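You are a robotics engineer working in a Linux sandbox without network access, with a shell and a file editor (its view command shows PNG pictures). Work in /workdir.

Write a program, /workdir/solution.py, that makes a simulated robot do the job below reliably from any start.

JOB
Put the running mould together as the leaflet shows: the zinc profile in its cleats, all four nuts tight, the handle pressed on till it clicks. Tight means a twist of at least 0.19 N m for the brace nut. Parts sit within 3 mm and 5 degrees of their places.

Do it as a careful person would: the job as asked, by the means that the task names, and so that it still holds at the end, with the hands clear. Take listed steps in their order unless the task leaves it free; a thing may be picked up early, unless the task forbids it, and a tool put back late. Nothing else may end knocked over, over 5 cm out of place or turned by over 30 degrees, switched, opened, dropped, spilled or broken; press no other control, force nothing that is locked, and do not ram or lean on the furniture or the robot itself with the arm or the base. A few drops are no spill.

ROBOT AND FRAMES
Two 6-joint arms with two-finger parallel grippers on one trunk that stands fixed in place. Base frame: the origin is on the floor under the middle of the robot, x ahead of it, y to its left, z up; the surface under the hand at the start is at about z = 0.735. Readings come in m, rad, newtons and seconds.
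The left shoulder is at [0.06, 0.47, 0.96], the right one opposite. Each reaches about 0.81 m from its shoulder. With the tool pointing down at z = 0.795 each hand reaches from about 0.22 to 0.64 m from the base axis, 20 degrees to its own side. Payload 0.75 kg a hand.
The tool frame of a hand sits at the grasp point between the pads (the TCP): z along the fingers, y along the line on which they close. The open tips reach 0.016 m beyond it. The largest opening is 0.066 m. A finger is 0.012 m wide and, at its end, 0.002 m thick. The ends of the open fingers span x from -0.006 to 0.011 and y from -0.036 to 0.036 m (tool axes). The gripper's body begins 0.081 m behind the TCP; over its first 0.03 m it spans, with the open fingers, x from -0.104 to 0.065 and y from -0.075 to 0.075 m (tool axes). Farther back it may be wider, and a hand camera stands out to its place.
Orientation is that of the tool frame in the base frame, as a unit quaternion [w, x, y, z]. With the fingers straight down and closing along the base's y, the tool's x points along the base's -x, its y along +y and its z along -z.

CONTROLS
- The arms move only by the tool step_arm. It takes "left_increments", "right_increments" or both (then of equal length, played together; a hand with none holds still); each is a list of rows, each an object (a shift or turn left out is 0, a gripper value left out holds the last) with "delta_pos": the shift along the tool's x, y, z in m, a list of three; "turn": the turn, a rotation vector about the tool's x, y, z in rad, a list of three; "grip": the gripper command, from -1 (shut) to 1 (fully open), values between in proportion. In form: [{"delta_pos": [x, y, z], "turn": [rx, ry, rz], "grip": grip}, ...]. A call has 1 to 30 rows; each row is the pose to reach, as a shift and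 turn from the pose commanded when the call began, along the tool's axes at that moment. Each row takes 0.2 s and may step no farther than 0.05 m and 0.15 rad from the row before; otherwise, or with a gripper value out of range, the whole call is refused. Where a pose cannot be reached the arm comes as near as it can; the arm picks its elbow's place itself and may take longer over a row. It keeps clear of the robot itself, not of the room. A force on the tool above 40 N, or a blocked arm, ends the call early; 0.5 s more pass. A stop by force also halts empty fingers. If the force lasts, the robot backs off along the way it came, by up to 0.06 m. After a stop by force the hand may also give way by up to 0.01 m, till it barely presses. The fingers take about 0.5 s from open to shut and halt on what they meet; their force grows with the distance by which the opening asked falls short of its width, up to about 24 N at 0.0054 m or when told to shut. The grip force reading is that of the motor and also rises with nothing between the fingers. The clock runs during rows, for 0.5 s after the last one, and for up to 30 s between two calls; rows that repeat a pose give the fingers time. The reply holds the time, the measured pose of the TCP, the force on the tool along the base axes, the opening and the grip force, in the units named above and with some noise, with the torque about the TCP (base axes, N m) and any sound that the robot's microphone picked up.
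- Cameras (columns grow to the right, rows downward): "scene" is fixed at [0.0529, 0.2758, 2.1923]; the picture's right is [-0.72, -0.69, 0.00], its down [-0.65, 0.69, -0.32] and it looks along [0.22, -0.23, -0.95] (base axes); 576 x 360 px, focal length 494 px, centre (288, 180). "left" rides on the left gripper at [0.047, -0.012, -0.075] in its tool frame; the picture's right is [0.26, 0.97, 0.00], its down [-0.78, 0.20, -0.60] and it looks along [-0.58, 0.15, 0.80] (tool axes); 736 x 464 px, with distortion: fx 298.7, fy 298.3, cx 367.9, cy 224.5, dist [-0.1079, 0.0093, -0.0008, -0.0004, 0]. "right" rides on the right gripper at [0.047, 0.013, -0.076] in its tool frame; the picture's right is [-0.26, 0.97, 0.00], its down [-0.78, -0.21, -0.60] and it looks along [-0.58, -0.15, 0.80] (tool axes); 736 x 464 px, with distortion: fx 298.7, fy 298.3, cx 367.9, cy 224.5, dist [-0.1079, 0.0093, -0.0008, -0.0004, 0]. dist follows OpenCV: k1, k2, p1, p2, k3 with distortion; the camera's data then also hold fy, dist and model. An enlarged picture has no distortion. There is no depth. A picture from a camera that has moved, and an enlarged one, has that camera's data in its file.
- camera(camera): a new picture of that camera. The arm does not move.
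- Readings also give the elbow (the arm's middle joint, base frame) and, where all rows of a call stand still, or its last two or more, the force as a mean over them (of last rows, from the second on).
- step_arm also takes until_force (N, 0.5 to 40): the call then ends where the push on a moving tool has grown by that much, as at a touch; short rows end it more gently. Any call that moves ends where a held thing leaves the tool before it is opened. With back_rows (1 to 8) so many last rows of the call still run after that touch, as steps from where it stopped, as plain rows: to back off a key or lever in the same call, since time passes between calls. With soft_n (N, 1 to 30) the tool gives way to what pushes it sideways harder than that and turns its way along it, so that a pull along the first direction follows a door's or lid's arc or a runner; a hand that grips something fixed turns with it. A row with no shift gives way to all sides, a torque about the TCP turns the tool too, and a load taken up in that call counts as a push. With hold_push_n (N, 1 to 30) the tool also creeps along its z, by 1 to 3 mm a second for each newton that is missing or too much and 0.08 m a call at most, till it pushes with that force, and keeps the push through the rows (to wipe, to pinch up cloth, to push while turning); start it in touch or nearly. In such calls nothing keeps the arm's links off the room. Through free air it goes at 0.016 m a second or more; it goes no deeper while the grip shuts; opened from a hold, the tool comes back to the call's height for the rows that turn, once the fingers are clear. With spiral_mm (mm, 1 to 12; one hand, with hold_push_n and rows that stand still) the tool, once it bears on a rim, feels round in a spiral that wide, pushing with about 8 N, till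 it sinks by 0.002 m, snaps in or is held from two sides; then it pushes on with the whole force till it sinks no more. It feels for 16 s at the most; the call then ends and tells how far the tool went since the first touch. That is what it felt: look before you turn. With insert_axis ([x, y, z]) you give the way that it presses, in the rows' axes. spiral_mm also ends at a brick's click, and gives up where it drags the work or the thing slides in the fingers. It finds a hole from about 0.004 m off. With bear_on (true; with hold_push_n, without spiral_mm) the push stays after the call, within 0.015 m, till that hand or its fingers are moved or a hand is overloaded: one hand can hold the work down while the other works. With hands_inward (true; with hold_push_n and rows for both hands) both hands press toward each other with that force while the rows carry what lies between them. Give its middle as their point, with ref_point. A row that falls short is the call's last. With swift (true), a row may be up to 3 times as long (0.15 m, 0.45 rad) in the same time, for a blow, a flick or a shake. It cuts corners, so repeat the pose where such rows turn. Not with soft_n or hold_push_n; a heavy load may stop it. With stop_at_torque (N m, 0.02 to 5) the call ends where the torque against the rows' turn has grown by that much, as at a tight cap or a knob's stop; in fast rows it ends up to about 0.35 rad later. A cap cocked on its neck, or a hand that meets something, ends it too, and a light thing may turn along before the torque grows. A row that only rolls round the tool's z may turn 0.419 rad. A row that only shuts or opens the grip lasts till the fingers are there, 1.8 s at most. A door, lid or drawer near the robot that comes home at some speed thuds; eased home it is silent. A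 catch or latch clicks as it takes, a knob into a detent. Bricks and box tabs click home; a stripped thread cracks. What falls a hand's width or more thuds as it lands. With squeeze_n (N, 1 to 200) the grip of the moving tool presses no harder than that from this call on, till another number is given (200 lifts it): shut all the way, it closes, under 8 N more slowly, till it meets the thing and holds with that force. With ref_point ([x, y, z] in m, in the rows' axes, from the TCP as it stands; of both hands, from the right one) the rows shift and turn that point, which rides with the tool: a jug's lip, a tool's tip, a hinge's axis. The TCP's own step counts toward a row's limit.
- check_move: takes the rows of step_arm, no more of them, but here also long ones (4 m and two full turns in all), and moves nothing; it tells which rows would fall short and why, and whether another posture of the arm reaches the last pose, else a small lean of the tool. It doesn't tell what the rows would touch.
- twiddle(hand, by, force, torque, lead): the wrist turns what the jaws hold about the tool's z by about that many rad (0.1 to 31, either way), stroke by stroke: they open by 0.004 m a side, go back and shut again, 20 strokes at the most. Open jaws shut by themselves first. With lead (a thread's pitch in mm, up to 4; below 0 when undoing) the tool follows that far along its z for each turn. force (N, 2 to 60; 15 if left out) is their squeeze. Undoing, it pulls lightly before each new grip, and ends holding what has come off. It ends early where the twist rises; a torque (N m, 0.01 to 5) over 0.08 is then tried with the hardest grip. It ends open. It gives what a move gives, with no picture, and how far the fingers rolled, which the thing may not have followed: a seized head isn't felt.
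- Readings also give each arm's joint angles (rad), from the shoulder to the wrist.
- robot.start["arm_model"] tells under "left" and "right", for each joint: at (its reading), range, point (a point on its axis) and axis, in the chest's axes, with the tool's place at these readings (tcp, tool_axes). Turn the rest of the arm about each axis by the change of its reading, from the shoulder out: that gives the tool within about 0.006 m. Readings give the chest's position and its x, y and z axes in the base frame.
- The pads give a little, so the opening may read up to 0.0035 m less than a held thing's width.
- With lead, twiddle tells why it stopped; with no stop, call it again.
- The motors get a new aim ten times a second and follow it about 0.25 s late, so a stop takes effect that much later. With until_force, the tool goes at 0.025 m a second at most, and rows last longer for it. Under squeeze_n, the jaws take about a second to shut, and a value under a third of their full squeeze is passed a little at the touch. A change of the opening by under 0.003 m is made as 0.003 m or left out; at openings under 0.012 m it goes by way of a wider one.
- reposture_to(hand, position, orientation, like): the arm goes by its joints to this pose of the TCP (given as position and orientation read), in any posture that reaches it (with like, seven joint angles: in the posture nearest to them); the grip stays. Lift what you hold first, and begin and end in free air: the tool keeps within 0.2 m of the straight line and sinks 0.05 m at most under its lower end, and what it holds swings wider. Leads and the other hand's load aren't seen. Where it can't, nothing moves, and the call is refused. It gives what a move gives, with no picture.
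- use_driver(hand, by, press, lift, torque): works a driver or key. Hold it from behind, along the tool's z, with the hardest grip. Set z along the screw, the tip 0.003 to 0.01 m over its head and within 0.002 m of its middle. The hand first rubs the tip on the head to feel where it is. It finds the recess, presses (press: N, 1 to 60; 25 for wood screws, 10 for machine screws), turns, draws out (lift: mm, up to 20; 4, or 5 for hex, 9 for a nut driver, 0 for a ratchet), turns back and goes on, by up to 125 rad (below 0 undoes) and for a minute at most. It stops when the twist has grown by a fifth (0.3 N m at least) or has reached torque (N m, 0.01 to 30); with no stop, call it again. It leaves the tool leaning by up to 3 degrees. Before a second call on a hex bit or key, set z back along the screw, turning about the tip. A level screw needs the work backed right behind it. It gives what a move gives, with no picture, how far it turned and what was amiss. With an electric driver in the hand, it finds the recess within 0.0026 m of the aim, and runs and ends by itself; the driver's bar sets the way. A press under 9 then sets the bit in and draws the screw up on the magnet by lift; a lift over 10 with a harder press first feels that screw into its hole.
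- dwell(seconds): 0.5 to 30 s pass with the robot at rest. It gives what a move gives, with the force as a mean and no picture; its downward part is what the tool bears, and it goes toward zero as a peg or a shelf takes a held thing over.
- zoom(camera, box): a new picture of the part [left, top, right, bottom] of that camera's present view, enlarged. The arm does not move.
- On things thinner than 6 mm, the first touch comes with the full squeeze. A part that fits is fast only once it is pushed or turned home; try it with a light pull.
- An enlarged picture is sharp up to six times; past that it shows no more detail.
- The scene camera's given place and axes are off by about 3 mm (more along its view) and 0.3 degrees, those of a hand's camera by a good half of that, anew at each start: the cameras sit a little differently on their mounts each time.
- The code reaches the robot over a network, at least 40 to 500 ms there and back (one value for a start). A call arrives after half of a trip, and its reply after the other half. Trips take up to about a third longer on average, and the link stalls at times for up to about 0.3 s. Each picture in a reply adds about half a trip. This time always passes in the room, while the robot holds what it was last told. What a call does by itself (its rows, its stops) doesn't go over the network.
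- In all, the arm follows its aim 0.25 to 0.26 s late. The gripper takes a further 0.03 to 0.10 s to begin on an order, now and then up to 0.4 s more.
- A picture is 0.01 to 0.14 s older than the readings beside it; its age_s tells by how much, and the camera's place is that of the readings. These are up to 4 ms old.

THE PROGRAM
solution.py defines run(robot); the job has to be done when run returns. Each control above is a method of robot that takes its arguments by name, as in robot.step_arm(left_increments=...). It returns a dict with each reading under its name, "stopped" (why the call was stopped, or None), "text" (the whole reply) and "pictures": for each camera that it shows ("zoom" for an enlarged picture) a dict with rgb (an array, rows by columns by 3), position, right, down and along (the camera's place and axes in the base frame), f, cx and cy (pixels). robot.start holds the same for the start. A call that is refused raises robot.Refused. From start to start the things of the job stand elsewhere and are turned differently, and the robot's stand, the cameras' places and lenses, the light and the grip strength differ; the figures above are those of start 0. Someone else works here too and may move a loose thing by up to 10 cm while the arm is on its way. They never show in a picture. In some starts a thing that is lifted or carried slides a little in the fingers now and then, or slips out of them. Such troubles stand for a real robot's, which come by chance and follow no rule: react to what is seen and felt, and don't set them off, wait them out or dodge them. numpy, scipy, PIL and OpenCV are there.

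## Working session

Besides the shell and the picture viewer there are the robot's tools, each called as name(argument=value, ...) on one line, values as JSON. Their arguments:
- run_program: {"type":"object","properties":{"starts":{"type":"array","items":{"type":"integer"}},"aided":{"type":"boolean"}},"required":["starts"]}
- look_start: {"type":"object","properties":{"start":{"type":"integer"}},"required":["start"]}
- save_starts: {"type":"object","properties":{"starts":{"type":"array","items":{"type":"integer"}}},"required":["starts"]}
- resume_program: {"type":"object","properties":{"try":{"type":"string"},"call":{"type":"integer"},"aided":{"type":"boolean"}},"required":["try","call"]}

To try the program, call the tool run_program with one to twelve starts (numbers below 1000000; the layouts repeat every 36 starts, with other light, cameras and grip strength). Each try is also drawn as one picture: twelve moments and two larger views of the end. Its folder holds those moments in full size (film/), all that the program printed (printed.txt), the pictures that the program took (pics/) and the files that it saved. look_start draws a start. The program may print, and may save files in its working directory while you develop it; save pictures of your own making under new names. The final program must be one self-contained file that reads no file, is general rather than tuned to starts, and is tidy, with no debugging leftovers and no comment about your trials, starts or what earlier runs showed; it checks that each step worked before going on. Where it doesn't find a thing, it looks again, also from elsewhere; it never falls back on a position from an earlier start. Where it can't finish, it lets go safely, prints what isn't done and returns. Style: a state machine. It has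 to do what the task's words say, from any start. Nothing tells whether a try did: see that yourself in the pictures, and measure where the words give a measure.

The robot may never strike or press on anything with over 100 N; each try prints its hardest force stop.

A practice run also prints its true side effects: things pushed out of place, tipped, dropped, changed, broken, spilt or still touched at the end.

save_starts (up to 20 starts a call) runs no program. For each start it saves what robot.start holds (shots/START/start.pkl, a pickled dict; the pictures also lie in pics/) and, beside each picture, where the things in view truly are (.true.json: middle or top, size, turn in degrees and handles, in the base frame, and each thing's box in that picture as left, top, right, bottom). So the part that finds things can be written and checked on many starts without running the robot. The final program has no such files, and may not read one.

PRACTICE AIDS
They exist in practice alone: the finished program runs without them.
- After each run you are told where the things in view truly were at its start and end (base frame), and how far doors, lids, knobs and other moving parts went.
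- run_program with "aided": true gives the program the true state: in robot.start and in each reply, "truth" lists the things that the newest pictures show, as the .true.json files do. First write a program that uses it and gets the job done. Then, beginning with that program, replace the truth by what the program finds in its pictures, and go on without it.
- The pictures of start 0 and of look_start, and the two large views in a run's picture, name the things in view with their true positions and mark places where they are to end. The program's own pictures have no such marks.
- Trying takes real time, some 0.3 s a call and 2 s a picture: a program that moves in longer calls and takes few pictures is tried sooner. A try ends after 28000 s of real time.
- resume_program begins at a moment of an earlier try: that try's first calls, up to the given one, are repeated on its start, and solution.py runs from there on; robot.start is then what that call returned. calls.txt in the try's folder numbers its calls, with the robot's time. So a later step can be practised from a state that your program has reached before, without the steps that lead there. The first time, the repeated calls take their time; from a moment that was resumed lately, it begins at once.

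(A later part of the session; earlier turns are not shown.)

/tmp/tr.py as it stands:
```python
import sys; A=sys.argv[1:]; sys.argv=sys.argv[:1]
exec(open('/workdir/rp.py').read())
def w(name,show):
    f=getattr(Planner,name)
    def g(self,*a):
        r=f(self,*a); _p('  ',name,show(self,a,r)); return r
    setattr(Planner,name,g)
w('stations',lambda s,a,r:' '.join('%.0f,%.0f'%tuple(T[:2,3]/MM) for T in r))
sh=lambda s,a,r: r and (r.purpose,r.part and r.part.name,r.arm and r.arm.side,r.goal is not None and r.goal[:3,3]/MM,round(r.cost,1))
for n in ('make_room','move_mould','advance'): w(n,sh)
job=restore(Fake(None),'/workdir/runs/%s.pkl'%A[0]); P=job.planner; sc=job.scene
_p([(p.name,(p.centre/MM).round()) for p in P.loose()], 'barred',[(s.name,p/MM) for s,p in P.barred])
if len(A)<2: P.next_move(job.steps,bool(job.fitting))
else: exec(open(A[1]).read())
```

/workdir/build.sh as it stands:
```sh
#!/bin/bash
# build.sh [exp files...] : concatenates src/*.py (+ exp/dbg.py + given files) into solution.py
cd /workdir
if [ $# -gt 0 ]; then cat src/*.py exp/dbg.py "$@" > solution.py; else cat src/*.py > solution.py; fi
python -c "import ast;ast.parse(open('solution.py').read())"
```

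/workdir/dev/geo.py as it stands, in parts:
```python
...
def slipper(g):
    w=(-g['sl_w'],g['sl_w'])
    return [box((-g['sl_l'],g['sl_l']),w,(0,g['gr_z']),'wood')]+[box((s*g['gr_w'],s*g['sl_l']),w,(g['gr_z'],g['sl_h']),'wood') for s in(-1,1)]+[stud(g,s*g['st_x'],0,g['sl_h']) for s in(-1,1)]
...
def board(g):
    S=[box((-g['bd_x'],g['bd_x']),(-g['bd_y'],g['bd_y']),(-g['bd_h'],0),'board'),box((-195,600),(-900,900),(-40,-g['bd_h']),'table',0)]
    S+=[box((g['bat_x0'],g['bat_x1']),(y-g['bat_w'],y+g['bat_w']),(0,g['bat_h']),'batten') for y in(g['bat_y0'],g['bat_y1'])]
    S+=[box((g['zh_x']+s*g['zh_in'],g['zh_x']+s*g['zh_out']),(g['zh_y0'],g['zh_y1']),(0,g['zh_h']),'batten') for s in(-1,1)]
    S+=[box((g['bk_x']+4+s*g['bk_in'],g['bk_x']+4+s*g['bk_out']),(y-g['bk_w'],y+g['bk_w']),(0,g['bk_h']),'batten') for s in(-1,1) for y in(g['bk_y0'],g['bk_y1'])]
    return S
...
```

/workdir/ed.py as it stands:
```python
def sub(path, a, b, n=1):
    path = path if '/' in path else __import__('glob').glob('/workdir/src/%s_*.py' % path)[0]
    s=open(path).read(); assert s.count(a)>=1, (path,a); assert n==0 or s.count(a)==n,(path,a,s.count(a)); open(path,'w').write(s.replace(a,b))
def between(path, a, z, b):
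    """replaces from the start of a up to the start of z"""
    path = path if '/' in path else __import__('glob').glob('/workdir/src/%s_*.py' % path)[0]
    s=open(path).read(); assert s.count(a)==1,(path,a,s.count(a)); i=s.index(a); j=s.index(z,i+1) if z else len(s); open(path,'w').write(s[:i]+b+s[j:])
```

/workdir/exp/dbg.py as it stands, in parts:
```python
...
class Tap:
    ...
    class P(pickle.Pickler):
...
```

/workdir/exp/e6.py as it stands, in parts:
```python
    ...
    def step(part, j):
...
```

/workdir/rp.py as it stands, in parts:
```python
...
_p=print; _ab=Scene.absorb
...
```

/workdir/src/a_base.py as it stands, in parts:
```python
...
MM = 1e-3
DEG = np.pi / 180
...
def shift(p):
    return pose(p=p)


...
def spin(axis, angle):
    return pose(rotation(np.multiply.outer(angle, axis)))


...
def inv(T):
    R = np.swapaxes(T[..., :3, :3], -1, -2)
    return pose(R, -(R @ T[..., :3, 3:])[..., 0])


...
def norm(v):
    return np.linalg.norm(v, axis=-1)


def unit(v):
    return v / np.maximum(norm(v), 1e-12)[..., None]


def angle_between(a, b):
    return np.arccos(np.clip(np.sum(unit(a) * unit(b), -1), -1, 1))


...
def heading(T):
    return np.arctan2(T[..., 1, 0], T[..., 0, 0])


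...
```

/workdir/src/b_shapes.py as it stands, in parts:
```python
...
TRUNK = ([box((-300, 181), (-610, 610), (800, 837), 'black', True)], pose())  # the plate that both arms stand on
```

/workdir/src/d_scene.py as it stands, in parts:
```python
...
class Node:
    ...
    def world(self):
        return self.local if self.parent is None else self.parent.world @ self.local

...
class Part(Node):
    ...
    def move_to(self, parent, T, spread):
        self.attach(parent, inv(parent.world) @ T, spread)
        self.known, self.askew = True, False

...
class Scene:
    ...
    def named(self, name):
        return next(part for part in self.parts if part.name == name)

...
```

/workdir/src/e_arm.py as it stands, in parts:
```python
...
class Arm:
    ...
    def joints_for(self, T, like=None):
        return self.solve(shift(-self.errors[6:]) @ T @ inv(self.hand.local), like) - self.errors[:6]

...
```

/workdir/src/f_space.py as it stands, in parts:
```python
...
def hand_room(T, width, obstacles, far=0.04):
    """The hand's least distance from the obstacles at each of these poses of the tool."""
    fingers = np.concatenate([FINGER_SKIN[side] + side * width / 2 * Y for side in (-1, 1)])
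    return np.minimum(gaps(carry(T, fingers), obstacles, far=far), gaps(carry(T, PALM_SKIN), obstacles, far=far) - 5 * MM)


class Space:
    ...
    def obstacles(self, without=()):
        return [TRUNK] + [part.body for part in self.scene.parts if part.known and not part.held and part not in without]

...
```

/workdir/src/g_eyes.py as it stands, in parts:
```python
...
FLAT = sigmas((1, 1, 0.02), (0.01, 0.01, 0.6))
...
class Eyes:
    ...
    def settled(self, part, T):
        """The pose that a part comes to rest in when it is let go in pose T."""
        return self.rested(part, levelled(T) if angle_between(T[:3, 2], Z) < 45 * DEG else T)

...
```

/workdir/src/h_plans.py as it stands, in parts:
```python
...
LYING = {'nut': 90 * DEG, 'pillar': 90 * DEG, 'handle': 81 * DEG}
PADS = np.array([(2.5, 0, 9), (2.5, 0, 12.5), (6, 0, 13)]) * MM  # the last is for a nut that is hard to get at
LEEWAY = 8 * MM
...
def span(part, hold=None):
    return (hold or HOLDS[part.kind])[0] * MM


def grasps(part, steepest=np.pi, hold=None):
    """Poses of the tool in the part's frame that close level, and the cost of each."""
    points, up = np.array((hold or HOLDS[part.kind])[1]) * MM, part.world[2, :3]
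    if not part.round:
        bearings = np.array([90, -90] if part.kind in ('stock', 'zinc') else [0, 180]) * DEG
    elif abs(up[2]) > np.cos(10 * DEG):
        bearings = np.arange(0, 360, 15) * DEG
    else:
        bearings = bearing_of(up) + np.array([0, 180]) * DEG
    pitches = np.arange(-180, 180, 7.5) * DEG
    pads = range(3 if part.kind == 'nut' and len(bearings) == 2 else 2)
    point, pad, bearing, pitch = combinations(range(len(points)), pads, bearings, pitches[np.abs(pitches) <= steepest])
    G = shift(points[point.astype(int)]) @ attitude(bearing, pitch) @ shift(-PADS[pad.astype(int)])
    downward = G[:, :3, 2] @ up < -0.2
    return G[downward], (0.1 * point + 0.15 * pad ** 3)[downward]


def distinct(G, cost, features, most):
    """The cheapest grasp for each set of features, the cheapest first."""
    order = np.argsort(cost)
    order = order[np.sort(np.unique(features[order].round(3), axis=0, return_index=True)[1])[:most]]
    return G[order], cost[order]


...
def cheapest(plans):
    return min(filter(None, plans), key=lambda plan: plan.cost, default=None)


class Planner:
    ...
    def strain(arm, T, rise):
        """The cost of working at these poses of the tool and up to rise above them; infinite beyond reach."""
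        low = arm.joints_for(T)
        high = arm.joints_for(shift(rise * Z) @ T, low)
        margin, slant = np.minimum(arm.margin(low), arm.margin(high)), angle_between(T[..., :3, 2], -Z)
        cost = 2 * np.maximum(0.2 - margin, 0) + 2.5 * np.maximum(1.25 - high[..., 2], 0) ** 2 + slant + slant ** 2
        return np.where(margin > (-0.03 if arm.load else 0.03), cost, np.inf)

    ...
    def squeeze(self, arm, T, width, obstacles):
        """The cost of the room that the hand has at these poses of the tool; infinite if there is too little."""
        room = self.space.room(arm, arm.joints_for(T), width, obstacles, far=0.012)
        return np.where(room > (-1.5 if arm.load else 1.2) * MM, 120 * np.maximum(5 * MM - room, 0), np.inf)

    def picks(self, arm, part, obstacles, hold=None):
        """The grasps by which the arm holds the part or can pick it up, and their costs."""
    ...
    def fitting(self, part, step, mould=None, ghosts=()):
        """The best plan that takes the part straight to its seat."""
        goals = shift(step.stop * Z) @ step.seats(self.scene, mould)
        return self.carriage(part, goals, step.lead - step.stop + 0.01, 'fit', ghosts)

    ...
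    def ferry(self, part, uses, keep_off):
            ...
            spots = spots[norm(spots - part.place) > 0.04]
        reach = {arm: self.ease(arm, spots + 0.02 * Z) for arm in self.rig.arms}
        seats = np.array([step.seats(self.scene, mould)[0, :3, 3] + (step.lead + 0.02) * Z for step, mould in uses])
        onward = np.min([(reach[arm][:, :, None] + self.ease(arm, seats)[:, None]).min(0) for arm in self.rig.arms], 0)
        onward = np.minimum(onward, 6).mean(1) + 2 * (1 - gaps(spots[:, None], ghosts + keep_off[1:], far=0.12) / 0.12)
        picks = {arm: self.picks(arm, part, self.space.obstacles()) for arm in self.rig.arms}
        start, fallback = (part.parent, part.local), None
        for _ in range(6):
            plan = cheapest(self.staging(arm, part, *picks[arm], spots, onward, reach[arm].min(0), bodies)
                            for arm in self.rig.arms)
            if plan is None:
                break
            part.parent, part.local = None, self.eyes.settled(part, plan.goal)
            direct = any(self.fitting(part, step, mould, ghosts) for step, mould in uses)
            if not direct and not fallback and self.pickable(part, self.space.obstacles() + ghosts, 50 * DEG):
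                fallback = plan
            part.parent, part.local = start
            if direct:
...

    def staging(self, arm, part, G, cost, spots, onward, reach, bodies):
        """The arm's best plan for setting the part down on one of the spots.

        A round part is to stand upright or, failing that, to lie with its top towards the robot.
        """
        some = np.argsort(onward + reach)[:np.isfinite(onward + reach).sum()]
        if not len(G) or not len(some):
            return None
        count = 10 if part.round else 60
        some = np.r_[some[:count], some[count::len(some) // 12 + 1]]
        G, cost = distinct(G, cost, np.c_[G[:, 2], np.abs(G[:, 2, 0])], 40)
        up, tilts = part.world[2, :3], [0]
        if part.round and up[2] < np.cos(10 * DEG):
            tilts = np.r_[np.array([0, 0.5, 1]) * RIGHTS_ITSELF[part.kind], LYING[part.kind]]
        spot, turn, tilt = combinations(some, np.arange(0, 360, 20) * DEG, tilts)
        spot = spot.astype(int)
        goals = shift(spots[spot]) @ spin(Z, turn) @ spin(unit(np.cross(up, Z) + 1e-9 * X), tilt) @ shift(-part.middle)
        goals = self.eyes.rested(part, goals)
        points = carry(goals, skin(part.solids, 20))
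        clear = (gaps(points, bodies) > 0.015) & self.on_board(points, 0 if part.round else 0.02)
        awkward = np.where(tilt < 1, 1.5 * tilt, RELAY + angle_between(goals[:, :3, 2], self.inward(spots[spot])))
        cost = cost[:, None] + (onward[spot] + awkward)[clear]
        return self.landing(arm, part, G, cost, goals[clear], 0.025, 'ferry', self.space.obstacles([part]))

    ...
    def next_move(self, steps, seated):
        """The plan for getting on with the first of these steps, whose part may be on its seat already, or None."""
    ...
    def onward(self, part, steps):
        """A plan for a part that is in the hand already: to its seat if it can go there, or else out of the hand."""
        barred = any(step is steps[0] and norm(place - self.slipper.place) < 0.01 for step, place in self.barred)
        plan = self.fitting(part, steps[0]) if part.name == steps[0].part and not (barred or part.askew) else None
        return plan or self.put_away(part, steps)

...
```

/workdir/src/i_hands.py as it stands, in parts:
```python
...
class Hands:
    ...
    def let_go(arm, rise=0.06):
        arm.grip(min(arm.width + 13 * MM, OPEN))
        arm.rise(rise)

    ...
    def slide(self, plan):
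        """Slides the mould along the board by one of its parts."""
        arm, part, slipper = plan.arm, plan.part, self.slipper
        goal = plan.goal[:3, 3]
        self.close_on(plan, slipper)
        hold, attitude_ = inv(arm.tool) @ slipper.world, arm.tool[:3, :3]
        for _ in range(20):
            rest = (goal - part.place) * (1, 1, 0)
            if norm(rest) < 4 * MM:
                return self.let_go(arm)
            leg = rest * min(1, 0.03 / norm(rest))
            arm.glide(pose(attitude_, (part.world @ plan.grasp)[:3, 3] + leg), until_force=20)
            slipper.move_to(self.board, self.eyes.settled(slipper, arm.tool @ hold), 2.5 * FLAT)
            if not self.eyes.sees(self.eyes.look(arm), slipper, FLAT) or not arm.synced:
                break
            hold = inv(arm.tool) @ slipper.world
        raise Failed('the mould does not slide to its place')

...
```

```bash
cd /workdir && cat src/f_space.py src/d_scene.py
```

```text
# ---------------------------------------------------------------- free space and paths

def skin(solids, spacing):
    """Points on the pieces' surfaces, about spacing mm apart."""
    points = []
    for a, b, c in np.concatenate([solid.triangles for solid in solids]):
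        steps = np.linspace(0, 1, int(max(norm(b - a), norm(c - a)) / (spacing * MM) * 1.5) + 2)
        u, v = (w.reshape(-1, 1) for w in np.meshgrid(steps, steps))
        points.append((a + u * (b - a) + v * (c - a))[(u + v)[:, 0] < 1.001])
    points = np.concatenate([solid.corners for solid in solids] + points)
    return points[np.unique(np.round(points / (spacing * MM)), axis=0, return_index=True)[1]]


FINGER_SKIN = {side: np.concatenate([skin(FINGERS[side][:1], 5), skin(FINGERS[side][1:], 10)]) for side in (-1, 1)}
PALM_SKIN = np.concatenate([skin(PALM[:2] + [CAMERA_CASE], 11), skin(PALM[2:], 30)])
FOREARM_SKIN = skin([FOREARM], 35)


def gaps(points, bodies, standing=True, far=0.04):
    """Least distance, up to 'far', of each set of points from the bodies. Standing bodies reach down to the floor."""
    flat = points.reshape(-1, 3)
    gap = np.full(len(flat), far)

    def beyond(subset, corners):
        low, high = corners.min(0) - standing * Z, corners.max(0)
        distance = np.maximum(low - flat[subset], flat[subset] - high).max(1)
        return subset[distance < gap[subset]], distance[distance < gap[subset]]

    for solids, T in bodies:
        pieces = [carry(T, solid.corners) for solid in solids]
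        top = max(corners[:, 2].max() for corners in pieces)
        near = beyond(np.flatnonzero(flat[:, 2] < top + far), np.concatenate(pieces))[0]
        for solid, corners in zip(solids, pieces):
            subset, distance = beyond(near, corners)
            if len(subset):
                planes = solid.planes @ inv(T)
                planes = planes[(planes[:, 2] > -0.3) | (not standing)]
                distance = np.maximum(distance, (flat[subset] @ planes[:, :3].T + planes[:, 3]).max(1))
                gap[subset] = np.minimum(gap[subset], distance)
    return gap.reshape(points.shape[:-1]).min(-1)


def hand_room(T, width, obstacles, far=0.04):
    """The hand's least distance from the obstacles at each of these poses of the tool."""
    fingers = np.concatenate([FINGER_SKIN[side] + side * width / 2 * Y for side in (-1, 1)])
    return np.minimum(gaps(carry(T, fingers), obstacles, far=far), gaps(carry(T, PALM_SKIN), obstacles, far=far) - 5 * MM)


class Space:
    """Tells where a hand has room, and takes it there."""

    def __init__(self, rig, scene):
        self.rig, self.scene = rig, scene

    def obstacles(self, without=()):
        return [TRUNK] + [part.body for part in self.scene.parts if part.known and not part.held and part not in without]

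    @staticmethod
    def room(arm, q, width, obstacles, load=None, far=0.04):
        """The arm's least distance, up to 'far', from the obstacles at each of these sets of joint angles."""
        result = []
        for first in range(0, len(q), 200):
            some = q[first:first + 200]
            tool = arm.tool_at(some)
            rooms = [hand_room(tool, width, obstacles, far),
                     gaps(carry(arm.frames(some)[2], FOREARM_SKIN), obstacles, far=far) - 5 * MM]
            result.append(np.min(rooms if load is None else rooms + [gaps(carry(tool, load), obstacles, far=far)], 0))
        return np.concatenate(result) if result else np.zeros(0)

    def apart(self, arm, q, other_q=None):
        """The arm's least distance from the other arm at each of these sets of joint angles."""
        other = self.rig.other(arm)
        other_q = other.q if other_q is None else other_q
        tool = other.tool_at(other_q)
        bodies = [(FINGERS[side], tool @ shift(side * OPEN / 2 * Y)) for side in (-1, 1)]
        bodies += [(PALM + [CAMERA_CASE], tool), ([FOREARM], other.frames(other_q)[2])]
        bodies += [(other.load.solids, tool @ other.load.local)] if other.load else []
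        points = np.concatenate([PALM_SKIN] + [FINGER_SKIN[side][::4] + side * OPEN / 2 * Y for side in (-1, 1)])
        points = np.concatenate([carry(arm.tool_at(q), points), carry(arm.frames(q)[2], FOREARM_SKIN)], 1)
        return gaps(points, bodies, standing=False)

    @staticmethod
    def raised(arm, q, rise):
        """Joint angles that lift the tool by rise, and draw it towards the shoulder as far as the reach demands."""
        T = shift(rise * Z) @ arm.tool_at(q)
        inward = unit((arm.shoulder - T[:3, 3] + T[:3, 2] * WRIST_TO_TOOL) * (1, 1, 0))
        q = arm.joints_for(shift(np.outer(np.arange(0, 0.2, 0.002), inward)) @ T, q)
        q = q[np.argmax(np.nan_to_num(q[:, 2]) >= LOWEST[2])]
        return np.clip(q, LOWEST - 0.05, HIGHEST + 0.05)

    @staticmethod
    def bridged(stops):
        """The same stops, with two more wherever the wrist passes through straight, so that it does so alone."""
        result = stops[:1]
        for a, b in zip(stops, stops[1:]):
            if a[4] * b[4] < 0:
                middle = a + (b - a) * a[4] / (a[4] - b[4])
                result += [middle + np.sign(end[4]) * STRAIGHT * np.eye(6)[4] for end in (a, b)]
            result.append(b)
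        return np.array(result)

    def ways(self, arm, goal):
        """Stops on the way to these joint angles: none, then ever higher ones, then detours, which have to be better."""
        ends, random = (arm.q, goal), self.scene.random
        yield [], 0
        for height in (0.88, 0.93, 0.98, 1.03, 1.08):
            yield [self.raised(arm, q, max(height - arm.tool_at(q)[2, 3], 0)) for q in ends], 0
        for _ in range(80):
            first, last = (self.raised(arm, q, random.uniform(0, 0.2)) for q in ends)
            middle = np.average([first, last, HOME], 0, random.uniform(size=3)) + random.normal(0, 0.25, 6)
            if arm.margin(middle) > 0:
                yield [first, middle, last], 6 * MM

    def route(self, arm, goal):
        """The plainest way to these joint angles that is well clear of everything."""
        ends = arm.tool_at(np.array([arm.q, goal]))
        load = carry(arm.load.local, skin(arm.load.solids, 10)) if arm.load else None
        obstacles, best = self.obstacles(), (-np.inf, None)
        for stops, handicap in self.ways(arm, goal):
            if best[0] >= -handicap:
                break
            if np.isnan(stops).any():
                continue
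            stops = self.bridged([arm.q] + stops + [goal])
            way = np.concatenate([np.linspace(a, b, int(np.abs(b - a).max() / 0.04) + 2) for a, b in zip(stops, stops[1:])])
            room = np.minimum(self.room(arm, way, arm.width, obstacles, load), self.apart(arm, way))
            strayed = norm(arm.tool_at(way)[:, None, :2, 3] - ends[:, :2, 3])
            wanted = np.minimum(room[[0, -1]] + 0.3 * strayed - 2 * MM, 0.022).min(1)
            best = max(best, ((room - wanted).min(), list(stops[1:])), key=lambda choice: choice[0])
        if best[0] < -0.014 or self.apart(arm, goal[None])[0] < 5 * MM:
            raise Failed('no free way for the %s hand' % arm.side)
        return best[1]

    def travel(self, arm, goal, width=None):
        """Takes the hand through free air to these joint angles."""
        for _ in range(3):
            if not arm.synced:
                arm.sync()
            arm.sag = SAG
            reply = arm.follow(self.route(arm, goal), *((0.025, None) if arm.load else (0.04, width)))
            if not reply['stopped'] and np.abs(arm.q - goal).max() < 0.06:
                return
            arm.synced = False
        raise Failed('the %s hand did not get to its place' % arm.side)

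    def park(self, but=None):
        """Takes the hands out of the way, the one that is nearer to its rest first."""
        for arm in sorted(self.rig.arms, key=lambda arm: norm(arm.tool[:3, 3] - arm.tool_at(HOME)[:3, 3])):
            if arm is not but and np.abs(arm.q - HOME).max() > 0.1:
                self.travel(arm, HOME)


# ---------------------------------------------------------------- the estimate of the scene

SEEN, SURE = 0.45, 0.58  # shares of a part's edges that have to be found: to follow it, and to vouch for it


def twist_block(T, axes, about):
    """The nudge at the point 'about' that follows from a nudge of T along the given axes."""
    return np.block([[axes, np.cross(axes.T, about - T[:3, 3]).T], [np.zeros((3, 3)), axes]])


class Node:
    """A frame whose pose in its parent's frame is uncertain."""

    def __init__(self, scene, parent, local, spread):
        self.scene, self.span = scene, scene.enrol(self, 6)
        self.attach(parent, local, spread)

    def attach(self, parent, local, spread):
        self.parent, self.local = parent, local
        self.scene.fade(self.span, 0, spread)

    def loosen(self, spread, pivot=None):
        """Allows for a chance shift, and a chance turn about the pivot (in the parent's frame)."""
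        root = twist_block(self.local if pivot is None else shift(pivot), np.eye(3), self.local[:3, 3]) * spread
        self.scene.covariance[self.span, self.span] += root @ root.T

    @property
    def world(self):
        return self.local if self.parent is None else self.parent.world @ self.local

    @property
    def place(self):
        return self.world[:3, 3]

    def twists(self, about):
        if self.parent is None:
            matrix, axes = np.zeros((6, len(self.scene.covariance))), np.eye(3)
        else:
            matrix, axes = self.parent.twists(about), self.parent.world[:3, :3]
        matrix[:, self.span] = twist_block(self.world, axes, about)
        return matrix

    def correct(self, x):
        self.local = nudged(self.local, x)


class Part(Node):
    """A thing on the table. Round parts have their axis along z."""

    def __init__(self, scene, name, kind, solids):
        super().__init__(scene, None, pose(), np.zeros(6))
        self.name, self.kind, self.solids = name, kind, solids
        self.round = kind in ('pillar', 'nut', 'handle')
        self.corners = np.concatenate([solid.corners for solid in solids if not solid.backdrop])
        self.middle = (self.corners.min(0) + self.corners.max(0)) / 2
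        self.radius = norm(self.corners - self.middle).max()
        self.known, self.askew, self.step, self.ferried, self.fumbled = False, False, None, 0, 0

    @property
    def centre(self):
        return carry(self.world, self.middle)

    @property
    def body(self):
        return self.solids, self.world

    @property
    def held(self):
        return any(self.parent is arm.hand for arm in self.scene.arms)

    @property
    def riders(self):
        """The parts that are fitted onto this one, or onto those."""
        direct = [part for part in self.scene.parts if part.known and part.parent is self and self.kind != 'board']
        return direct + [rider for part in direct for rider in part.riders]

    def move_to(self, parent, T, spread):
        self.attach(parent, inv(parent.world) @ T, spread)
        self.known, self.askew = True, False

    def lose(self):
        """Keeps the pose only as a hint where to look."""
        self.attach(None, self.world, np.zeros(6))
        self.known = False


class Scene:
    """All uncertain frames and their joint covariance."""

    def __init__(self):
        self.members, self.parts, self.arms = [], [], []
        self.covariance = np.zeros((0, 0))
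        self.random = np.random.default_rng(0)

    def enrol(self, member, size):
        self.members.append(member)
        self.covariance = np.pad(self.covariance, (0, size))
        return slice(len(self.covariance) - size, len(self.covariance))

    def add(self, name, kind, solids):
        self.parts.append(Part(self, name, kind, solids))
        return self.parts[-1]

    def named(self, name):
        return next(part for part in self.parts if part.name == name)

    def fade(self, span, kept, spread):
        self.covariance[span] *= kept
        self.covariance[:, span] *= kept
        self.covariance[span, span] += (1 - kept ** 2) * np.diag(spread ** 2)

    def correct(self, x):
        for member in self.members:
            if x[member.span].any():
                member.correct(x[member.span])

    def snapshot(self):
        return self.covariance.copy(), [dict(vars(member)) for member in self.members]

    def restore(self, snapshot):
        self.covariance = snapshot[0].copy()
        for member, state in zip(self.members, snapshot[1]):
            vars(member).update(state)

    def bodies(self, picture, without=()):
        """All that may show in the picture."""
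        parts = [part.body for part in self.parts if part.known and part not in without]
        return parts + [TRUNK] + (picture.blockers or [body for arm in self.arms for body in arm.bodies()])

    def outline(self, picture, parts, most=260):
        return Outline(picture, [part.body for part in parts], self.bodies(picture, parts), most)

    def doubt(self, node, base, about):
        """Root of the covariance of the node's pose against the base's, and the gain that maps it to all states."""
        relative = node.twists(about) - base.twists(about)
        root = np.linalg.cholesky(relative @ self.covariance @ relative.T + 1e-12 * np.eye(6))
        return root, np.linalg.solve(root, relative @ self.covariance).T

    def fit(self, picture, part, least=SEEN, along=None):
        """Corrects the estimate by the edges of the part and of those along with it, which are its riders unless given.

        The edges of a group count less, as it has some play. Gives the share of them found, or None if out of view.
        """
        parts = [part] + (part.riders if along is None else along)
        outline = self.outline(picture, parts)
        play = (0.15 if len(parts) == 1 else 1.5 if part.kind == 'board' else 0.3) * MM
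        if len(outline) < 12:
            return None
        root, gain = self.doubt(part, picture.anchor, part.place)
        u = self.search(outline, part.world, root)
        self.correct(gain @ u)
        share, information = 0.0, None
        for attempt, reach in enumerate((5, 3, 3)):
            if attempt == 1 or (attempt == 0 and norm(outline.slopes(part.world) @ root @ u) > 2 * len(outline) ** 0.5):
                outline = self.outline(picture, parts)
            if len(outline) < 12:
                share = None
                break
            step, information, share = self.refine(outline, part.world, root, u, reach, play)
            self.correct(gain @ step)
            u = u + step
        if share is None or share < least or norm(u) > 7:
            self.correct(-gain @ u)
            return share and min(share, least / 2)
        self.covariance -= gain @ (np.eye(6) - np.linalg.inv(information)) @ gain.T
        return share

    def search(self, outline, T, root):
        """The best-scoring correction, in standard deviations, from ever narrower random trials."""
        slopes = outline.slopes(T) @ root
        mean, cloud = np.zeros(6), np.eye(6) * 1.5
        for _ in range(9):
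            width = np.sqrt(np.mean(np.sum((slopes @ cloud) ** 2, 1)))
            if width < 1.5:
                break
            trials = mean + self.random.standard_normal((400, 6)) @ cloud.T
            trials[0] = mean
            scores = outline.scores(nudged(T, trials @ root.T), np.clip(width / 3, 1.5, 12))
            best = trials[np.argsort(0.002 * np.sum(trials ** 2, 1) - scores)[:24]]
            weights = np.linspace(1, 0.05, len(best)) ** 2
            mean = np.average(best, 0, weights)
            cloud = np.linalg.cholesky(1.2 * np.cov(best.T, aweights=weights) + 0.05 * cloud @ cloud.T)
        return mean

    @staticmethod
    def refine(outline, T, root, u, reach, play):
        """A robust least-squares step from u, the information that it rests on, and the share of edge that agrees."""
        found, clear = outline.match(T, reach)
        slopes = outline.slopes(T)
        noise = np.hypot(0.3, play * norm(slopes[:, :3]))
        slopes, step = slopes @ root, np.zeros(6)
        for width in np.linspace(reach / 2, 0, 7):
            agreeing = clear / (1 + ((found - slopes @ step) / np.maximum(width, 2.5 * noise)) ** 2) ** 2
            weights = agreeing / noise ** 2 / max(2, agreeing.sum() / 20)
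            information = np.eye(6) + (slopes.T * weights) @ slopes
            step = np.linalg.solve(information, (slopes.T * weights) @ found - u)
        return step, information, np.mean(clear * (np.abs(found - slopes @ step) < np.maximum(1.2, 3 * noise)))

    def absorb(self, picture):
        """Fits every known part to the picture, the best-anchored first. Gives the share of edge found for each."""
        eye, shares = picture.pose[:3, 3], {}
        parts = sorted((part for part in self.parts if part.known), key=lambda part: -part.radius / norm(part.centre - eye))
        riders = [rider for part in parts for rider in part.riders]
        for part in sorted(parts, key=lambda part: (part.kind != 'board', not part.riders)):
            if part not in riders:
                shares[part] = self.fit(picture, part)
                if part.riders and (shares[part] or 0) >= SEEN:
                    for member in (other for other in parts if other is part or other in part.riders):
                        shares.setdefault(member, self.fit(picture, member, along=[]))
        return shares
```

```bash
cd /workdir && cp -r src src_031 && python - <<'E'
from ed import *
sub('h',"""            plan = cheapest(self.staging(arm, part, *picks[arm], spots, onward, reach[arm].min(0), bodies)
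                            for arm in self.rig.arms)""","""            plan = cheapest(self.staging(arm, part, *picks[arm], spots, onward, reach[arm].min(0), bodies, uses[0])
                            for arm in self.rig.arms)""")
sub('h',"""    def staging(self, arm, part, G, cost, spots, onward, reach, bodies):""",
"""    def handover(self, part, poses, step, mould):
        \"\"\"The least strain of taking a long part from each of these poses to its seat; it depends on its heading.\"\"\"
        G, cost = grasps(part, 46 * DEG)
        G = distinct(G, cost, G[:, :3, :3].reshape(-1, 9), 40)[0]
        seats = step.seats(self.scene, mould)[:, None] @ G
        return np.min([self.strain(arm, poses[:, None] @ G, 0.035) + self.strain(arm, seats, step.lead + 0.01).min(0)
                       for arm in self.rig.arms], (0, 2))

    def staging(self, arm, part, G, cost, spots, onward, reach, bodies, use):""")
sub('h',"""        cost = cost[:, None] + (onward[spot] + awkward)[clear]
""","""        if not part.round and clear.any():
            awkward[clear] = np.minimum(self.handover(part, goals[clear], *use), 8)
        cost = cost[:, None] + (onward[spot] + awkward)[clear]
""")
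sub('i',"""        for _ in range(20):
            rest = (goal - part.place) * (1, 1, 0)
            if norm(rest) < 4 * MM:
                return self.let_go(arm)
            leg = rest * min(1, 0.03 / norm(rest))
""","""        for attempt in range(20):
            rest = (goal - part.place) * (1, 1, 0)
            if norm(rest) < (4 + 0.3 * attempt) * MM:
                return self.let_go(arm)
            leg = unit(rest) * min(norm(rest) + 2 * MM, 0.03)
""")
E
./build.sh exp/job.py; cat > /tmp/s1.py <<'E'
import time; t=time.time()
p=P.next_move(job.steps,False); _p(time.time()-t, heading(p.goal)/DEG)
b=p.part; b.move_to(P.board, job.eyes.settled(b,p.goal), FLAT)
p=P.next_move(job.steps,False)
E
OMP_NUM_THREADS=1 python /tmp/tr.py 031_start105/cp454_choose /tmp/s1.py
```

```text
[('slipper', array([ 424., -202.,  797.])), ('long brace', array([598., 210., 757.])), ('short brace', array([538., 211., 757.])), ('nut', array([ 345., -521.,  752.])), ('nut', array([ 544., -407.,  752.])), ('nut', array([692., 189., 747.])), ('nut', array([343., 187., 753.])), ('handle', array([ 366., -460.,  764.]))] barred []
   stations 424,-202 424,-202 424,-202 424,-35 424,-35 424,-35 424,-35
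   advance ('ferry', 'long brace', 'left', array([403.2,  60.3, 744.3]), np.float64(4.3))
11.42829155921936 -160.00000000000003
   stations 424,-202 424,-202 424,-202 424,-35 424,-35 424,-35 424,-35
   advance ('ferry', 'long brace', 'left', array([363.2, 100.3, 744.3]), np.float64(4.4))
```

```bash
cd /workdir && cat > /tmp/s1.py <<'E'
b=sc.named('long brace'); step=job.steps[0]; R=job.rig.right
G,c=grasps(b,76*DEG); G,c=distinct(G,c,G[:,:3,:3].reshape(-1,9),60)
seats=step.seats(sc,None)
T=seats[:,None]@G
st=P.strain(R,T,step.lead+.01)
obs=job.space.obstacles([b])
for i in range(2):
  for k in np.argsort(np.arctan2(G[:,0,2],-G[:,2,2])):
    if np.isfinite(st[i,k]): _p(i,'pitch %.0f'%(np.arctan2(G[k,0,2],-G[k,2,2])/DEG),'x',G[k,0,0].round(1),'strain %.1f'%st[i,k],'sq',P.squeeze(R,T[i,k][None],span(b)+10*MM,obs))
for xy in [(403,60),(363,100),(363,60),(380,20),(343,40),(423,20)]:
  poses=shift(np.array([*xy,744.3])*MM)@spin(Z,np.arange(0,180,20)*DEG)
  _p(xy,P.handover(b,poses,step,P.slipper.world), [np.round(P.strain(job.rig.left,p@G,.03).min(),1) for p in poses][::2])
E
OMP_NUM_THREADS=1 python /tmp/tr.py 031_start105/cp454_choose /tmp/s1.py | sed 's/np.float64//g'
```

```text
[('slipper', array([ 424., -202.,  797.])), ('long brace', array([598., 210., 757.])), ('short brace', array([538., 211., 757.])), ('nut', array([ 345., -521.,  752.])), ('nut', array([ 544., -407.,  752.])), ('nut', array([692., 189., 747.])), ('nut', array([343., 187., 753.])), ('handle', array([ 366., -460.,  764.]))] barred []
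0 pitch -75 x 0.3 strain 3.0 sq [inf]
0 pitch -75 x -0.3 strain 3.0 sq [inf]
0 pitch -68 x 0.4 strain 2.6 sq [inf]
0 pitch -67 x -0.4 strain 2.6 sq [inf]
0 pitch -60 x 0.5 strain 2.1 sq [inf]
0 pitch -60 x -0.5 strain 2.1 sq [inf]
0 pitch -53 x 0.6 strain 1.8 sq [inf]
0 pitch -52 x -0.6 strain 1.8 sq [0.4]
0 pitch -45 x 0.7 strain 1.4 sq [inf]
0 pitch -45 x -0.7 strain 1.4 sq [0.]
0 pitch -38 x 0.8 strain 1.1 sq [0.]
0 pitch -37 x -0.8 strain 1.1 sq [0.]
0 pitch -30 x 0.9 strain 0.8 sq [0.]
0 pitch -30 x -0.9 strain 0.8 sq [0.]
0 pitch -23 x 0.9 strain 0.5 sq [0.]
0 pitch -22 x -0.9 strain 0.5 sq [0.]
0 pitch -15 x 1.0 strain 0.3 sq [0.]
0 pitch -15 x -1.0 strain 0.3 sq [0.]
0 pitch -8 x 1.0 strain 0.1 sq [0.]
0 pitch -7 x -1.0 strain 0.1 sq [0.]
0 pitch -0 x 1.0 strain 0.0 sq [0.]
0 pitch 0 x -1.0 strain 0.0 sq [0.]
0 pitch 7 x 1.0 strain 0.1 sq [0.]
0 pitch 8 x -1.0 strain 0.1 sq [0.]
0 pitch 15 x 1.0 strain 0.3 sq [0.]
0 pitch 15 x -1.0 strain 0.3 sq [0.]
0 pitch 22 x 0.9 strain 0.5 sq [0.]
0 pitch 23 x -0.9 strain 0.5 sq [0.]
0 pitch 30 x 0.9 strain 0.8 sq [0.]
0 pitch 30 x -0.9 strain 0.8 sq [0.]
0 pitch 37 x 0.8 strain 1.1 sq [0.]
0 pitch 38 x -0.8 strain 1.1 sq [0.]
0 pitch 45 x 0.7 strain 1.4 sq [0.]
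0 pitch 45 x -0.7 strain 1.4 sq [inf]
0 pitch 52 x 0.6 strain 1.8 sq [inf]
0 pitch 53 x -0.6 strain 1.8 sq [inf]
0 pitch 60 x 0.5 strain 2.1 sq [inf]
0 pitch 60 x -0.5 strain 2.1 sq [inf]
0 pitch 67 x 0.4 strain 2.6 sq [inf]
0 pitch 68 x -0.4 strain 2.6 sq [inf]
0 pitch 75 x 0.3 strain 3.0 sq [inf]
0 pitch 75 x -0.3 strain 3.0 sq [inf]
1 pitch -75 x 0.3 strain 3.0 sq [inf]
1 pitch -75 x -0.3 strain 3.0 sq [inf]
1 pitch -68 x 0.4 strain 2.6 sq [inf]
1 pitch -67 x -0.4 strain 2.6 sq [inf]
1 pitch -60 x 0.5 strain 2.1 sq [inf]
1 pitch -60 x -0.5 strain 2.1 sq [inf]
1 pitch -53 x 0.6 strain 1.8 sq [inf]
1 pitch -52 x -0.6 strain 1.8 sq [inf]
1 pitch -45 x 0.7 strain 1.4 sq [inf]
1 pitch -45 x -0.7 strain 1.4 sq [0.]
1 pitch -38 x 0.8 strain 1.1 sq [0.]
1 pitch -37 x -0.8 strain 1.1 sq [0.]
1 pitch -30 x 0.9 strain 0.8 sq [0.]
1 pitch -30 x -0.9 strain 0.8 sq [0.]
1 pitch -23 x 0.9 strain 0.5 sq [0.]
1 pitch -22 x -0.9 strain 0.5 sq [0.]
1 pitch -15 x 1.0 strain 0.3 sq [0.]
1 pitch -15 x -1.0 strain 0.3 sq [0.]
1 pitch -8 x 1.0 strain 0.1 sq [0.]
1 pitch -7 x -1.0 strain 0.1 sq [0.]
1 pitch -0 x 1.0 strain 0.0 sq [0.]
1 pitch 0 x -1.0 strain 0.0 sq [0.]
1 pitch 7 x 1.0 strain 0.1 sq [0.]
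1 pitch 8 x -1.0 strain 0.1 sq [0.]
1 pitch 15 x 1.0 strain 0.3 sq [0.]
1 pitch 15 x -1.0 strain 0.3 sq [0.]
1 pitch 22 x 0.9 strain 0.5 sq [0.]
1 pitch 23 x -0.9 strain 0.5 sq [0.]
1 pitch 30 x 0.9 strain 0.8 sq [0.]
1 pitch 30 x -0.9 strain 0.8 sq [0.]
1 pitch 37 x 0.8 strain 1.1 sq [0.]
1 pitch 38 x -0.8 strain 1.1 sq [0.]
1 pitch 45 x 0.7 strain 1.4 sq [0.]
1 pitch 45 x -0.7 strain 1.4 sq [inf]
1 pitch 52 x 0.6 strain 1.8 sq [0.4]
1 pitch 53 x -0.6 strain 1.8 sq [inf]
1 pitch 60 x 0.5 strain 2.1 sq [inf]
1 pitch 60 x -0.5 strain 2.1 sq [inf]
1 pitch 67 x 0.4 strain 2.6 sq [inf]
1 pitch 68 x -0.4 strain 2.6 sq [inf]
1 pitch 75 x 0.3 strain 3.0 sq [inf]
1 pitch 75 x -0.3 strain 3.0 sq [inf]
(403, 60) [2.3 1.5 1.3 1.2 1.2 1.6 inf inf inf] [(0.0), (0.0), (0.0), (0.0), (0.0)]
(363, 100) [inf 2.1 1.5 1.5 1.5 1.9 inf inf inf] [(0.0), (0.0), (0.0), (0.0), (0.0)]
(363, 60) [1.6 1.  0.9 0.8 0.9 1.  1.6 inf inf] [(0.0), (0.0), (0.0), (0.0), (0.0)]
(380, 20) [0.7 0.5 0.5 0.5 0.5 0.5 0.8 0.9 0.9] [(0.1), (0.1), (0.1), (0.1), (0.1)]
(343, 40) [0.7 0.5 0.5 0.5 0.5 0.5 0.6 0.8 0.8] [(0.0), (0.0), (0.0), (0.0), (0.0)]
(423, 20) [1.3 0.9 0.8 0.8 0.8 1.1 1.8 inf inf] [(0.3), (0.6), (0.3), (0.3), (0.3)]
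```

```bash
cd /workdir && cat > /tmp/s1.py <<'E'
b=sc.named('long brace'); step=job.steps[0]; R=job.rig.right
for xy in [(403,60),(363,60),(380,20)]:
 for h in (20,60,80):
  b.move_to(P.board, shift(np.array([*xy,744.3])*MM)@spin(Z,h*DEG), FLAT)
  G,c=grasps(b); st=P.strain(R,b.world@G,.035); ok=np.isfinite(st); G=G[ok]
  q=R.joints_for(b.world@G)
  room=job.space.room(R,q,span(b)+2*LEEWAY,job.space.obstacles(),far=.012)
  each=[(getattr(o,'name','trunk'),job.space.room(R,q[[st[ok].argmin()]],span(b)+2*LEEWAY,[o.body if hasattr(o,'name') else o],far=.012)[0]/MM) for o in [TRUNK]+sc.parts]
  _p(xy,h,len(G),np.sum(room>1.2*MM),[(n,round(float(r),1)) for n,r in each if r<8], bool(P.fitting(b,step)))
E
OMP_NUM_THREADS=1 python /tmp/tr.py 031_start105/cp454_choose /tmp/s1.py | sed 's/np.float64//g' | tail -n +2; grep -n "TRUNK\|CAMERA_CASE\|^PALM\|^FOREARM" src/b_shapes.py
```

```text
(403, 60) 20 104 0 [('trunk', 7.0), ('board', 0.2), ('leaflet', 7.0), ('slipper', 7.0), ('stock', 7.0), ('zinc', 7.0), ('long brace', 7.0), ('short brace', 7.0), ('pillar', 7.0), ('pillar', 7.0), ('nut', 7.0), ('nut', 7.0), ('nut', 7.0), ('nut', 7.0), ('handle', 7.0)] False
(403, 60) 60 39 1 [('trunk', 7.0), ('board', 0.0), ('leaflet', 7.0), ('slipper', 7.0), ('stock', 7.0), ('zinc', 7.0), ('long brace', 7.0), ('short brace', 7.0), ('pillar', 7.0), ('pillar', 7.0), ('nut', 7.0), ('nut', 7.0), ('nut', 7.0), ('nut', 7.0), ('handle', 7.0)] True
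(403, 60) 80 110 2 [('trunk', 7.0), ('board', 0.2), ('leaflet', 7.0), ('slipper', 7.0), ('stock', 7.0), ('zinc', 7.0), ('long brace', 7.0), ('short brace', 7.0), ('pillar', 7.0), ('pillar', 7.0), ('nut', 7.0), ('nut', 7.0), ('nut', 7.0), ('nut', 7.0), ('handle', 7.0)] True
(363, 60) 20 116 4 [('trunk', 7.0), ('board', 0.7), ('leaflet', 7.0), ('slipper', 7.0), ('stock', 7.0), ('zinc', 7.0), ('long brace', 7.0), ('short brace', 7.0), ('pillar', 7.0), ('pillar', 7.0), ('nut', 7.0), ('nut', 7.0), ('nut', 7.0), ('nut', 7.0), ('handle', 7.0)] True
(363, 60) 60 40 2 [('trunk', 7.0), ('board', 0.6), ('leaflet', 7.0), ('slipper', 7.0), ('stock', 7.0), ('zinc', 7.0), ('long brace', 7.0), ('short brace', 7.0), ('pillar', 7.0), ('pillar', 7.0), ('nut', 7.0), ('nut', 7.0), ('nut', 7.0), ('nut', 7.0), ('handle', 7.0)] True
(363, 60) 80 114 5 [('trunk', 7.0), ('board', 0.6), ('leaflet', 7.0), ('slipper', 7.0), ('stock', 7.0), ('zinc', 7.0), ('long brace', 7.0), ('short brace', 7.0), ('pillar', 7.0), ('pillar', 7.0), ('nut', 7.0), ('nut', 7.0), ('nut', 7.0), ('nut', 7.0), ('handle', 7.0)] True
(380, 20) 20 131 12 [('trunk', 7.0), ('board', 1.4), ('leaflet', 7.0), ('slipper', 7.0), ('stock', 7.0), ('zinc', 7.0), ('long brace', 7.0), ('short brace', 7.0), ('pillar', 7.0), ('pillar', 7.0), ('nut', 7.0), ('nut', 7.0), ('nut', 7.0), ('nut', 7.0), ('handle', 7.0)] True
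(380, 20) 60 46 5 [('trunk', 7.0), ('board', 1.4), ('leaflet', 7.0), ('slipper', 7.0), ('stock', 7.0), ('zinc', 7.0), ('long brace', 7.0), ('short brace', 7.0), ('pillar', 7.0), ('pillar', 7.0), ('nut', 7.0), ('nut', 7.0), ('nut', 7.0), ('nut', 7.0), ('handle', 7.0)] True
(380, 20) 80 126 11 [('trunk', 7.0), ('board', 1.4), ('leaflet', 7.0), ('slipper', 7.0), ('stock', 7.0), ('zinc', 7.0), ('long brace', 7.0), ('short brace', 7.0), ('pillar', 7.0), ('pillar', 7.0), ('nut', 7.0), ('nut', 7.0), ('nut', 7.0), ('nut', 7.0), ('handle', 7.0)] True
134:PALM = [box((-40, 40), (-75, 75), (-125, -81), 'black', True), box((-104, -40), (-32, 32), (-128, -81), 'black', True),
136:CAMERA_CASE = box((40, 80), (-40, 40), (-125, -68), 'black', True)
137:FOREARM = lathe([(-30, 42), (335, 42)], 'black', sides=12, backdrop=True)
138:TRUNK = ([box((-300, 181), (-610, 610), (800, 837), 'black', True)], pose())  # the plate that both arms stand on
```

```bash
cd /workdir && python - <<'E'
from ed import *
sub('h',"""        G, cost = grasps(part, 46 * DEG)
        G = distinct(G, cost, G[:, :3, :3].reshape(-1, 9), 40)[0]
        seats = step.seats(self.scene, mould)[:, None] @ G
        return np.min([self.strain(arm, poses[:, None] @ G, 0.035) + self.strain(arm, seats, step.lead + 0.01).min(0)
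                       for arm in self.rig.arms], (0, 2))
""","""        G, cost = grasps(part, 46 * DEG)
        cost[hand_room(poses[0] @ G, span(part), [self.board.body]) < 1.7 * MM] = np.inf
        G, cost = distinct(G, cost, G[:, :3, :3].reshape(-1, 9), 40)
        seats = step.seats(self.scene, mould)[:, None] @ G
        return np.min([cost + self.strain(arm, poses[:, None] @ G, 0.035) + self.strain(arm, seats, step.lead).min(0)
                       for arm in self.rig.arms], (0, 2))
""")
sub('h',"""    pads = range(3 if part.kind == 'nut' and len(bearings) == 2 else 2)
""","""    pads = range(3 if part.kind in ('nut', 'brace') and len(bearings) == 2 else 2)
""")
sub('h',"# the last is for a nut that is hard to get at","# the last is for low parts that are hard to get at")
E
./build.sh exp/job.py; cat > /tmp/s1.py <<'E'
import time; t=time.time()
p=P.next_move(job.steps,False); _p(time.time()-t, heading(p.goal)/DEG)
b=p.part; b.move_to(P.board, job.eyes.settled(b,p.goal), FLAT)
p=P.next_move(job.steps,False); _p(inv(p.grasp)[:3,3]/MM, angle_between(p.grasp[:3,2],-Z)/DEG)
E
OMP_NUM_THREADS=1 python /tmp/tr.py 031_start105/cp454_choose /tmp/s1.py | tail -n +2; cat sim.py | head -60
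```

```text
   stations 424,-202 424,-202 424,-202 424,-35 424,-35 424,-35 424,-35
   advance ('ferry', 'long brace', 'left', array([403.2,  60.3, 744.3]), np.float64(5.7))
6.072844743728638 -160.00000000000003
   stations 424,-202 424,-202 424,-202 424,-35 424,-35 424,-35 424,-35
   advance ('fit', 'long brace', 'right', array([ 373.6, -282.1,  828. ]), np.float64(3.0))
[-5.2  0.  25.2] 22.500000000000004
# logic test with a kinematic stand-in for the robot; the belief is the truth.  sim.py [-v] starts...
import sys
ARGS=sys.argv[1:]; __name__='sim'
exec(open('/workdir/dry.py').read())
import traceback,signal
def _al(*a): raise Exception("TIMEOUT")
signal.signal(signal.SIGALRM,_al)
class Stand:
    class Refused(Exception): pass
    def __init__(s,start): s.start=start; s.n=0; s.t=0; s.hook=None
    def bind(s,job):
        s.job=job; s.arms={a.side:a for a in job.rig.arms}
        s.aim={k:a.aim.copy() for k,a in s.arms.items()}; s.q={k:a.q.copy() for k,a in s.arms.items()}; s.w={k:OPEN for k in s.arms}; s.text=''; s.worst=(1,'')
    def reply(s,**more):
        s.n+=1; o=dict(stopped=None,text=s.text,time=s.t,**more); s.text=''
        for k,a in s.arms.items():
            T=a.frames(s.q[k])[-1]
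            o.update({k+'_position':T[:3,3],k+'_orientation':np.roll(Rotation.from_matrix(T[:3,:3]).as_quat(),1),k+'_width':s.w[k],k+'_grasp_force':0,
                k+'_wrist_force':np.zeros(3),k+'_moment':np.array([0,0,.35 if s.job.fitting and s.job.fitting.turned>37 else .04]),k+'_joint angles':np.insert(s.q[k],2,0)})
        return o
    def move(s,k,aim):
        s.aim[k]=aim; s.q[k]=np.clip(s.q[k],aim+SAG-FRICTION,aim+SAG+FRICTION)
    def step_arm(s,left_increments=None,right_increments=None,**kw):
        k='left' if left_increments else 'right'; a=s.arms[k]; T0=a.frames(s.aim[k])[-1]; last=T0
        for r in left_increments or right_increments:
            T=T0@pose(rotation(r['turn']),r['delta_pos']); d=inv(last)@T; last=T; s.t+=.2
            roll=norm(turn_of(d)[:2])<1e-6 and norm(d[:3,3])<1e-6
            if norm(d[:3,3])>.05 or norm(turn_of(d))>(.419 if roll else .15): raise s.Refused('row too long')
            q=a.solve(T,s.aim[k] if abs(s.aim[k][4])>.3 else None)
            if abs(s.aim[k][4])<=.3: q=min((a.solve(T,np.full(6,v)) for v in(1,-1)),key=lambda q:np.abs(q-s.aim[k]).max())
            if np.isnan(q).any(): raise Exception('unreachable row')
            s.move(k,q)
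            if 'grip' in r:
                w=(r['grip']+1)/2*OPEN
                if w<s.w[k] and not a.load:
                    T=a.tool_at(s.q[k]); bodies=[p.body for p in s.job.scene.parts if p.known]
                    hits=[cast(bodies,carry(T,np.array([.0025,sg*(s.w[k]/2+.002),.011])),-sg*T[None,:3,1])[0][0] for sg in(1,-1)]
                    w=max(w,s.w[k]+.004-sum(hits)-.001) if np.isfinite(hits).all() else w
                s.w[k]=w
        if 'hold_push_n' in kw: s.text='heard: snap'
        if s.hook: s.hook(s,k)
        return s.reply()
    def reposture_to(s,hand,position,orientation,like):
        s.move(hand,np.delete(like,2)); return s.reply()
    def camera(s,camera):
        a=s.arms[camera]; T=a.reading@shift(a.lens_place)@a.view.mount; d=dict(s.start['pictures'][camera]); d.update(right=T[:3,0],down=T[:3,1],along=T[:3,2],position=T[:3,3])
        return s.reply(pictures={camera:d,'zoom':d})
    def zoom(s,camera,box): return s.camera(camera)
Scene.fit=lambda self,picture,part,least=0,along=None: 0.9
def job_for(n,seed=0):
    robot=Stand(pickle.load(open(f'/workdir/shots/{n}/start.pkl','rb'))); job=Job(robot)
    src=layout(n,seed)[0]
    for p,o in zip(job.scene.parts,src.parts):
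        p.attach(None if p.kind=='board' else job.eyes.board,o.local,sigmas(.1,.1)); p.known=True
    for arm in job.rig.arms: arm.q=HOME.copy(); arm.aim=HOME-SAG; arm.remainder=pose(); arm.correct(np.zeros(9))
    robot.bind(job); return job,robot
def simulate(n,hook=None,seed=0):
    global print
    job,robot=job_for(n,seed); out=[]; robot.hook=hook; t0=time.time()
    def note(*a):
```

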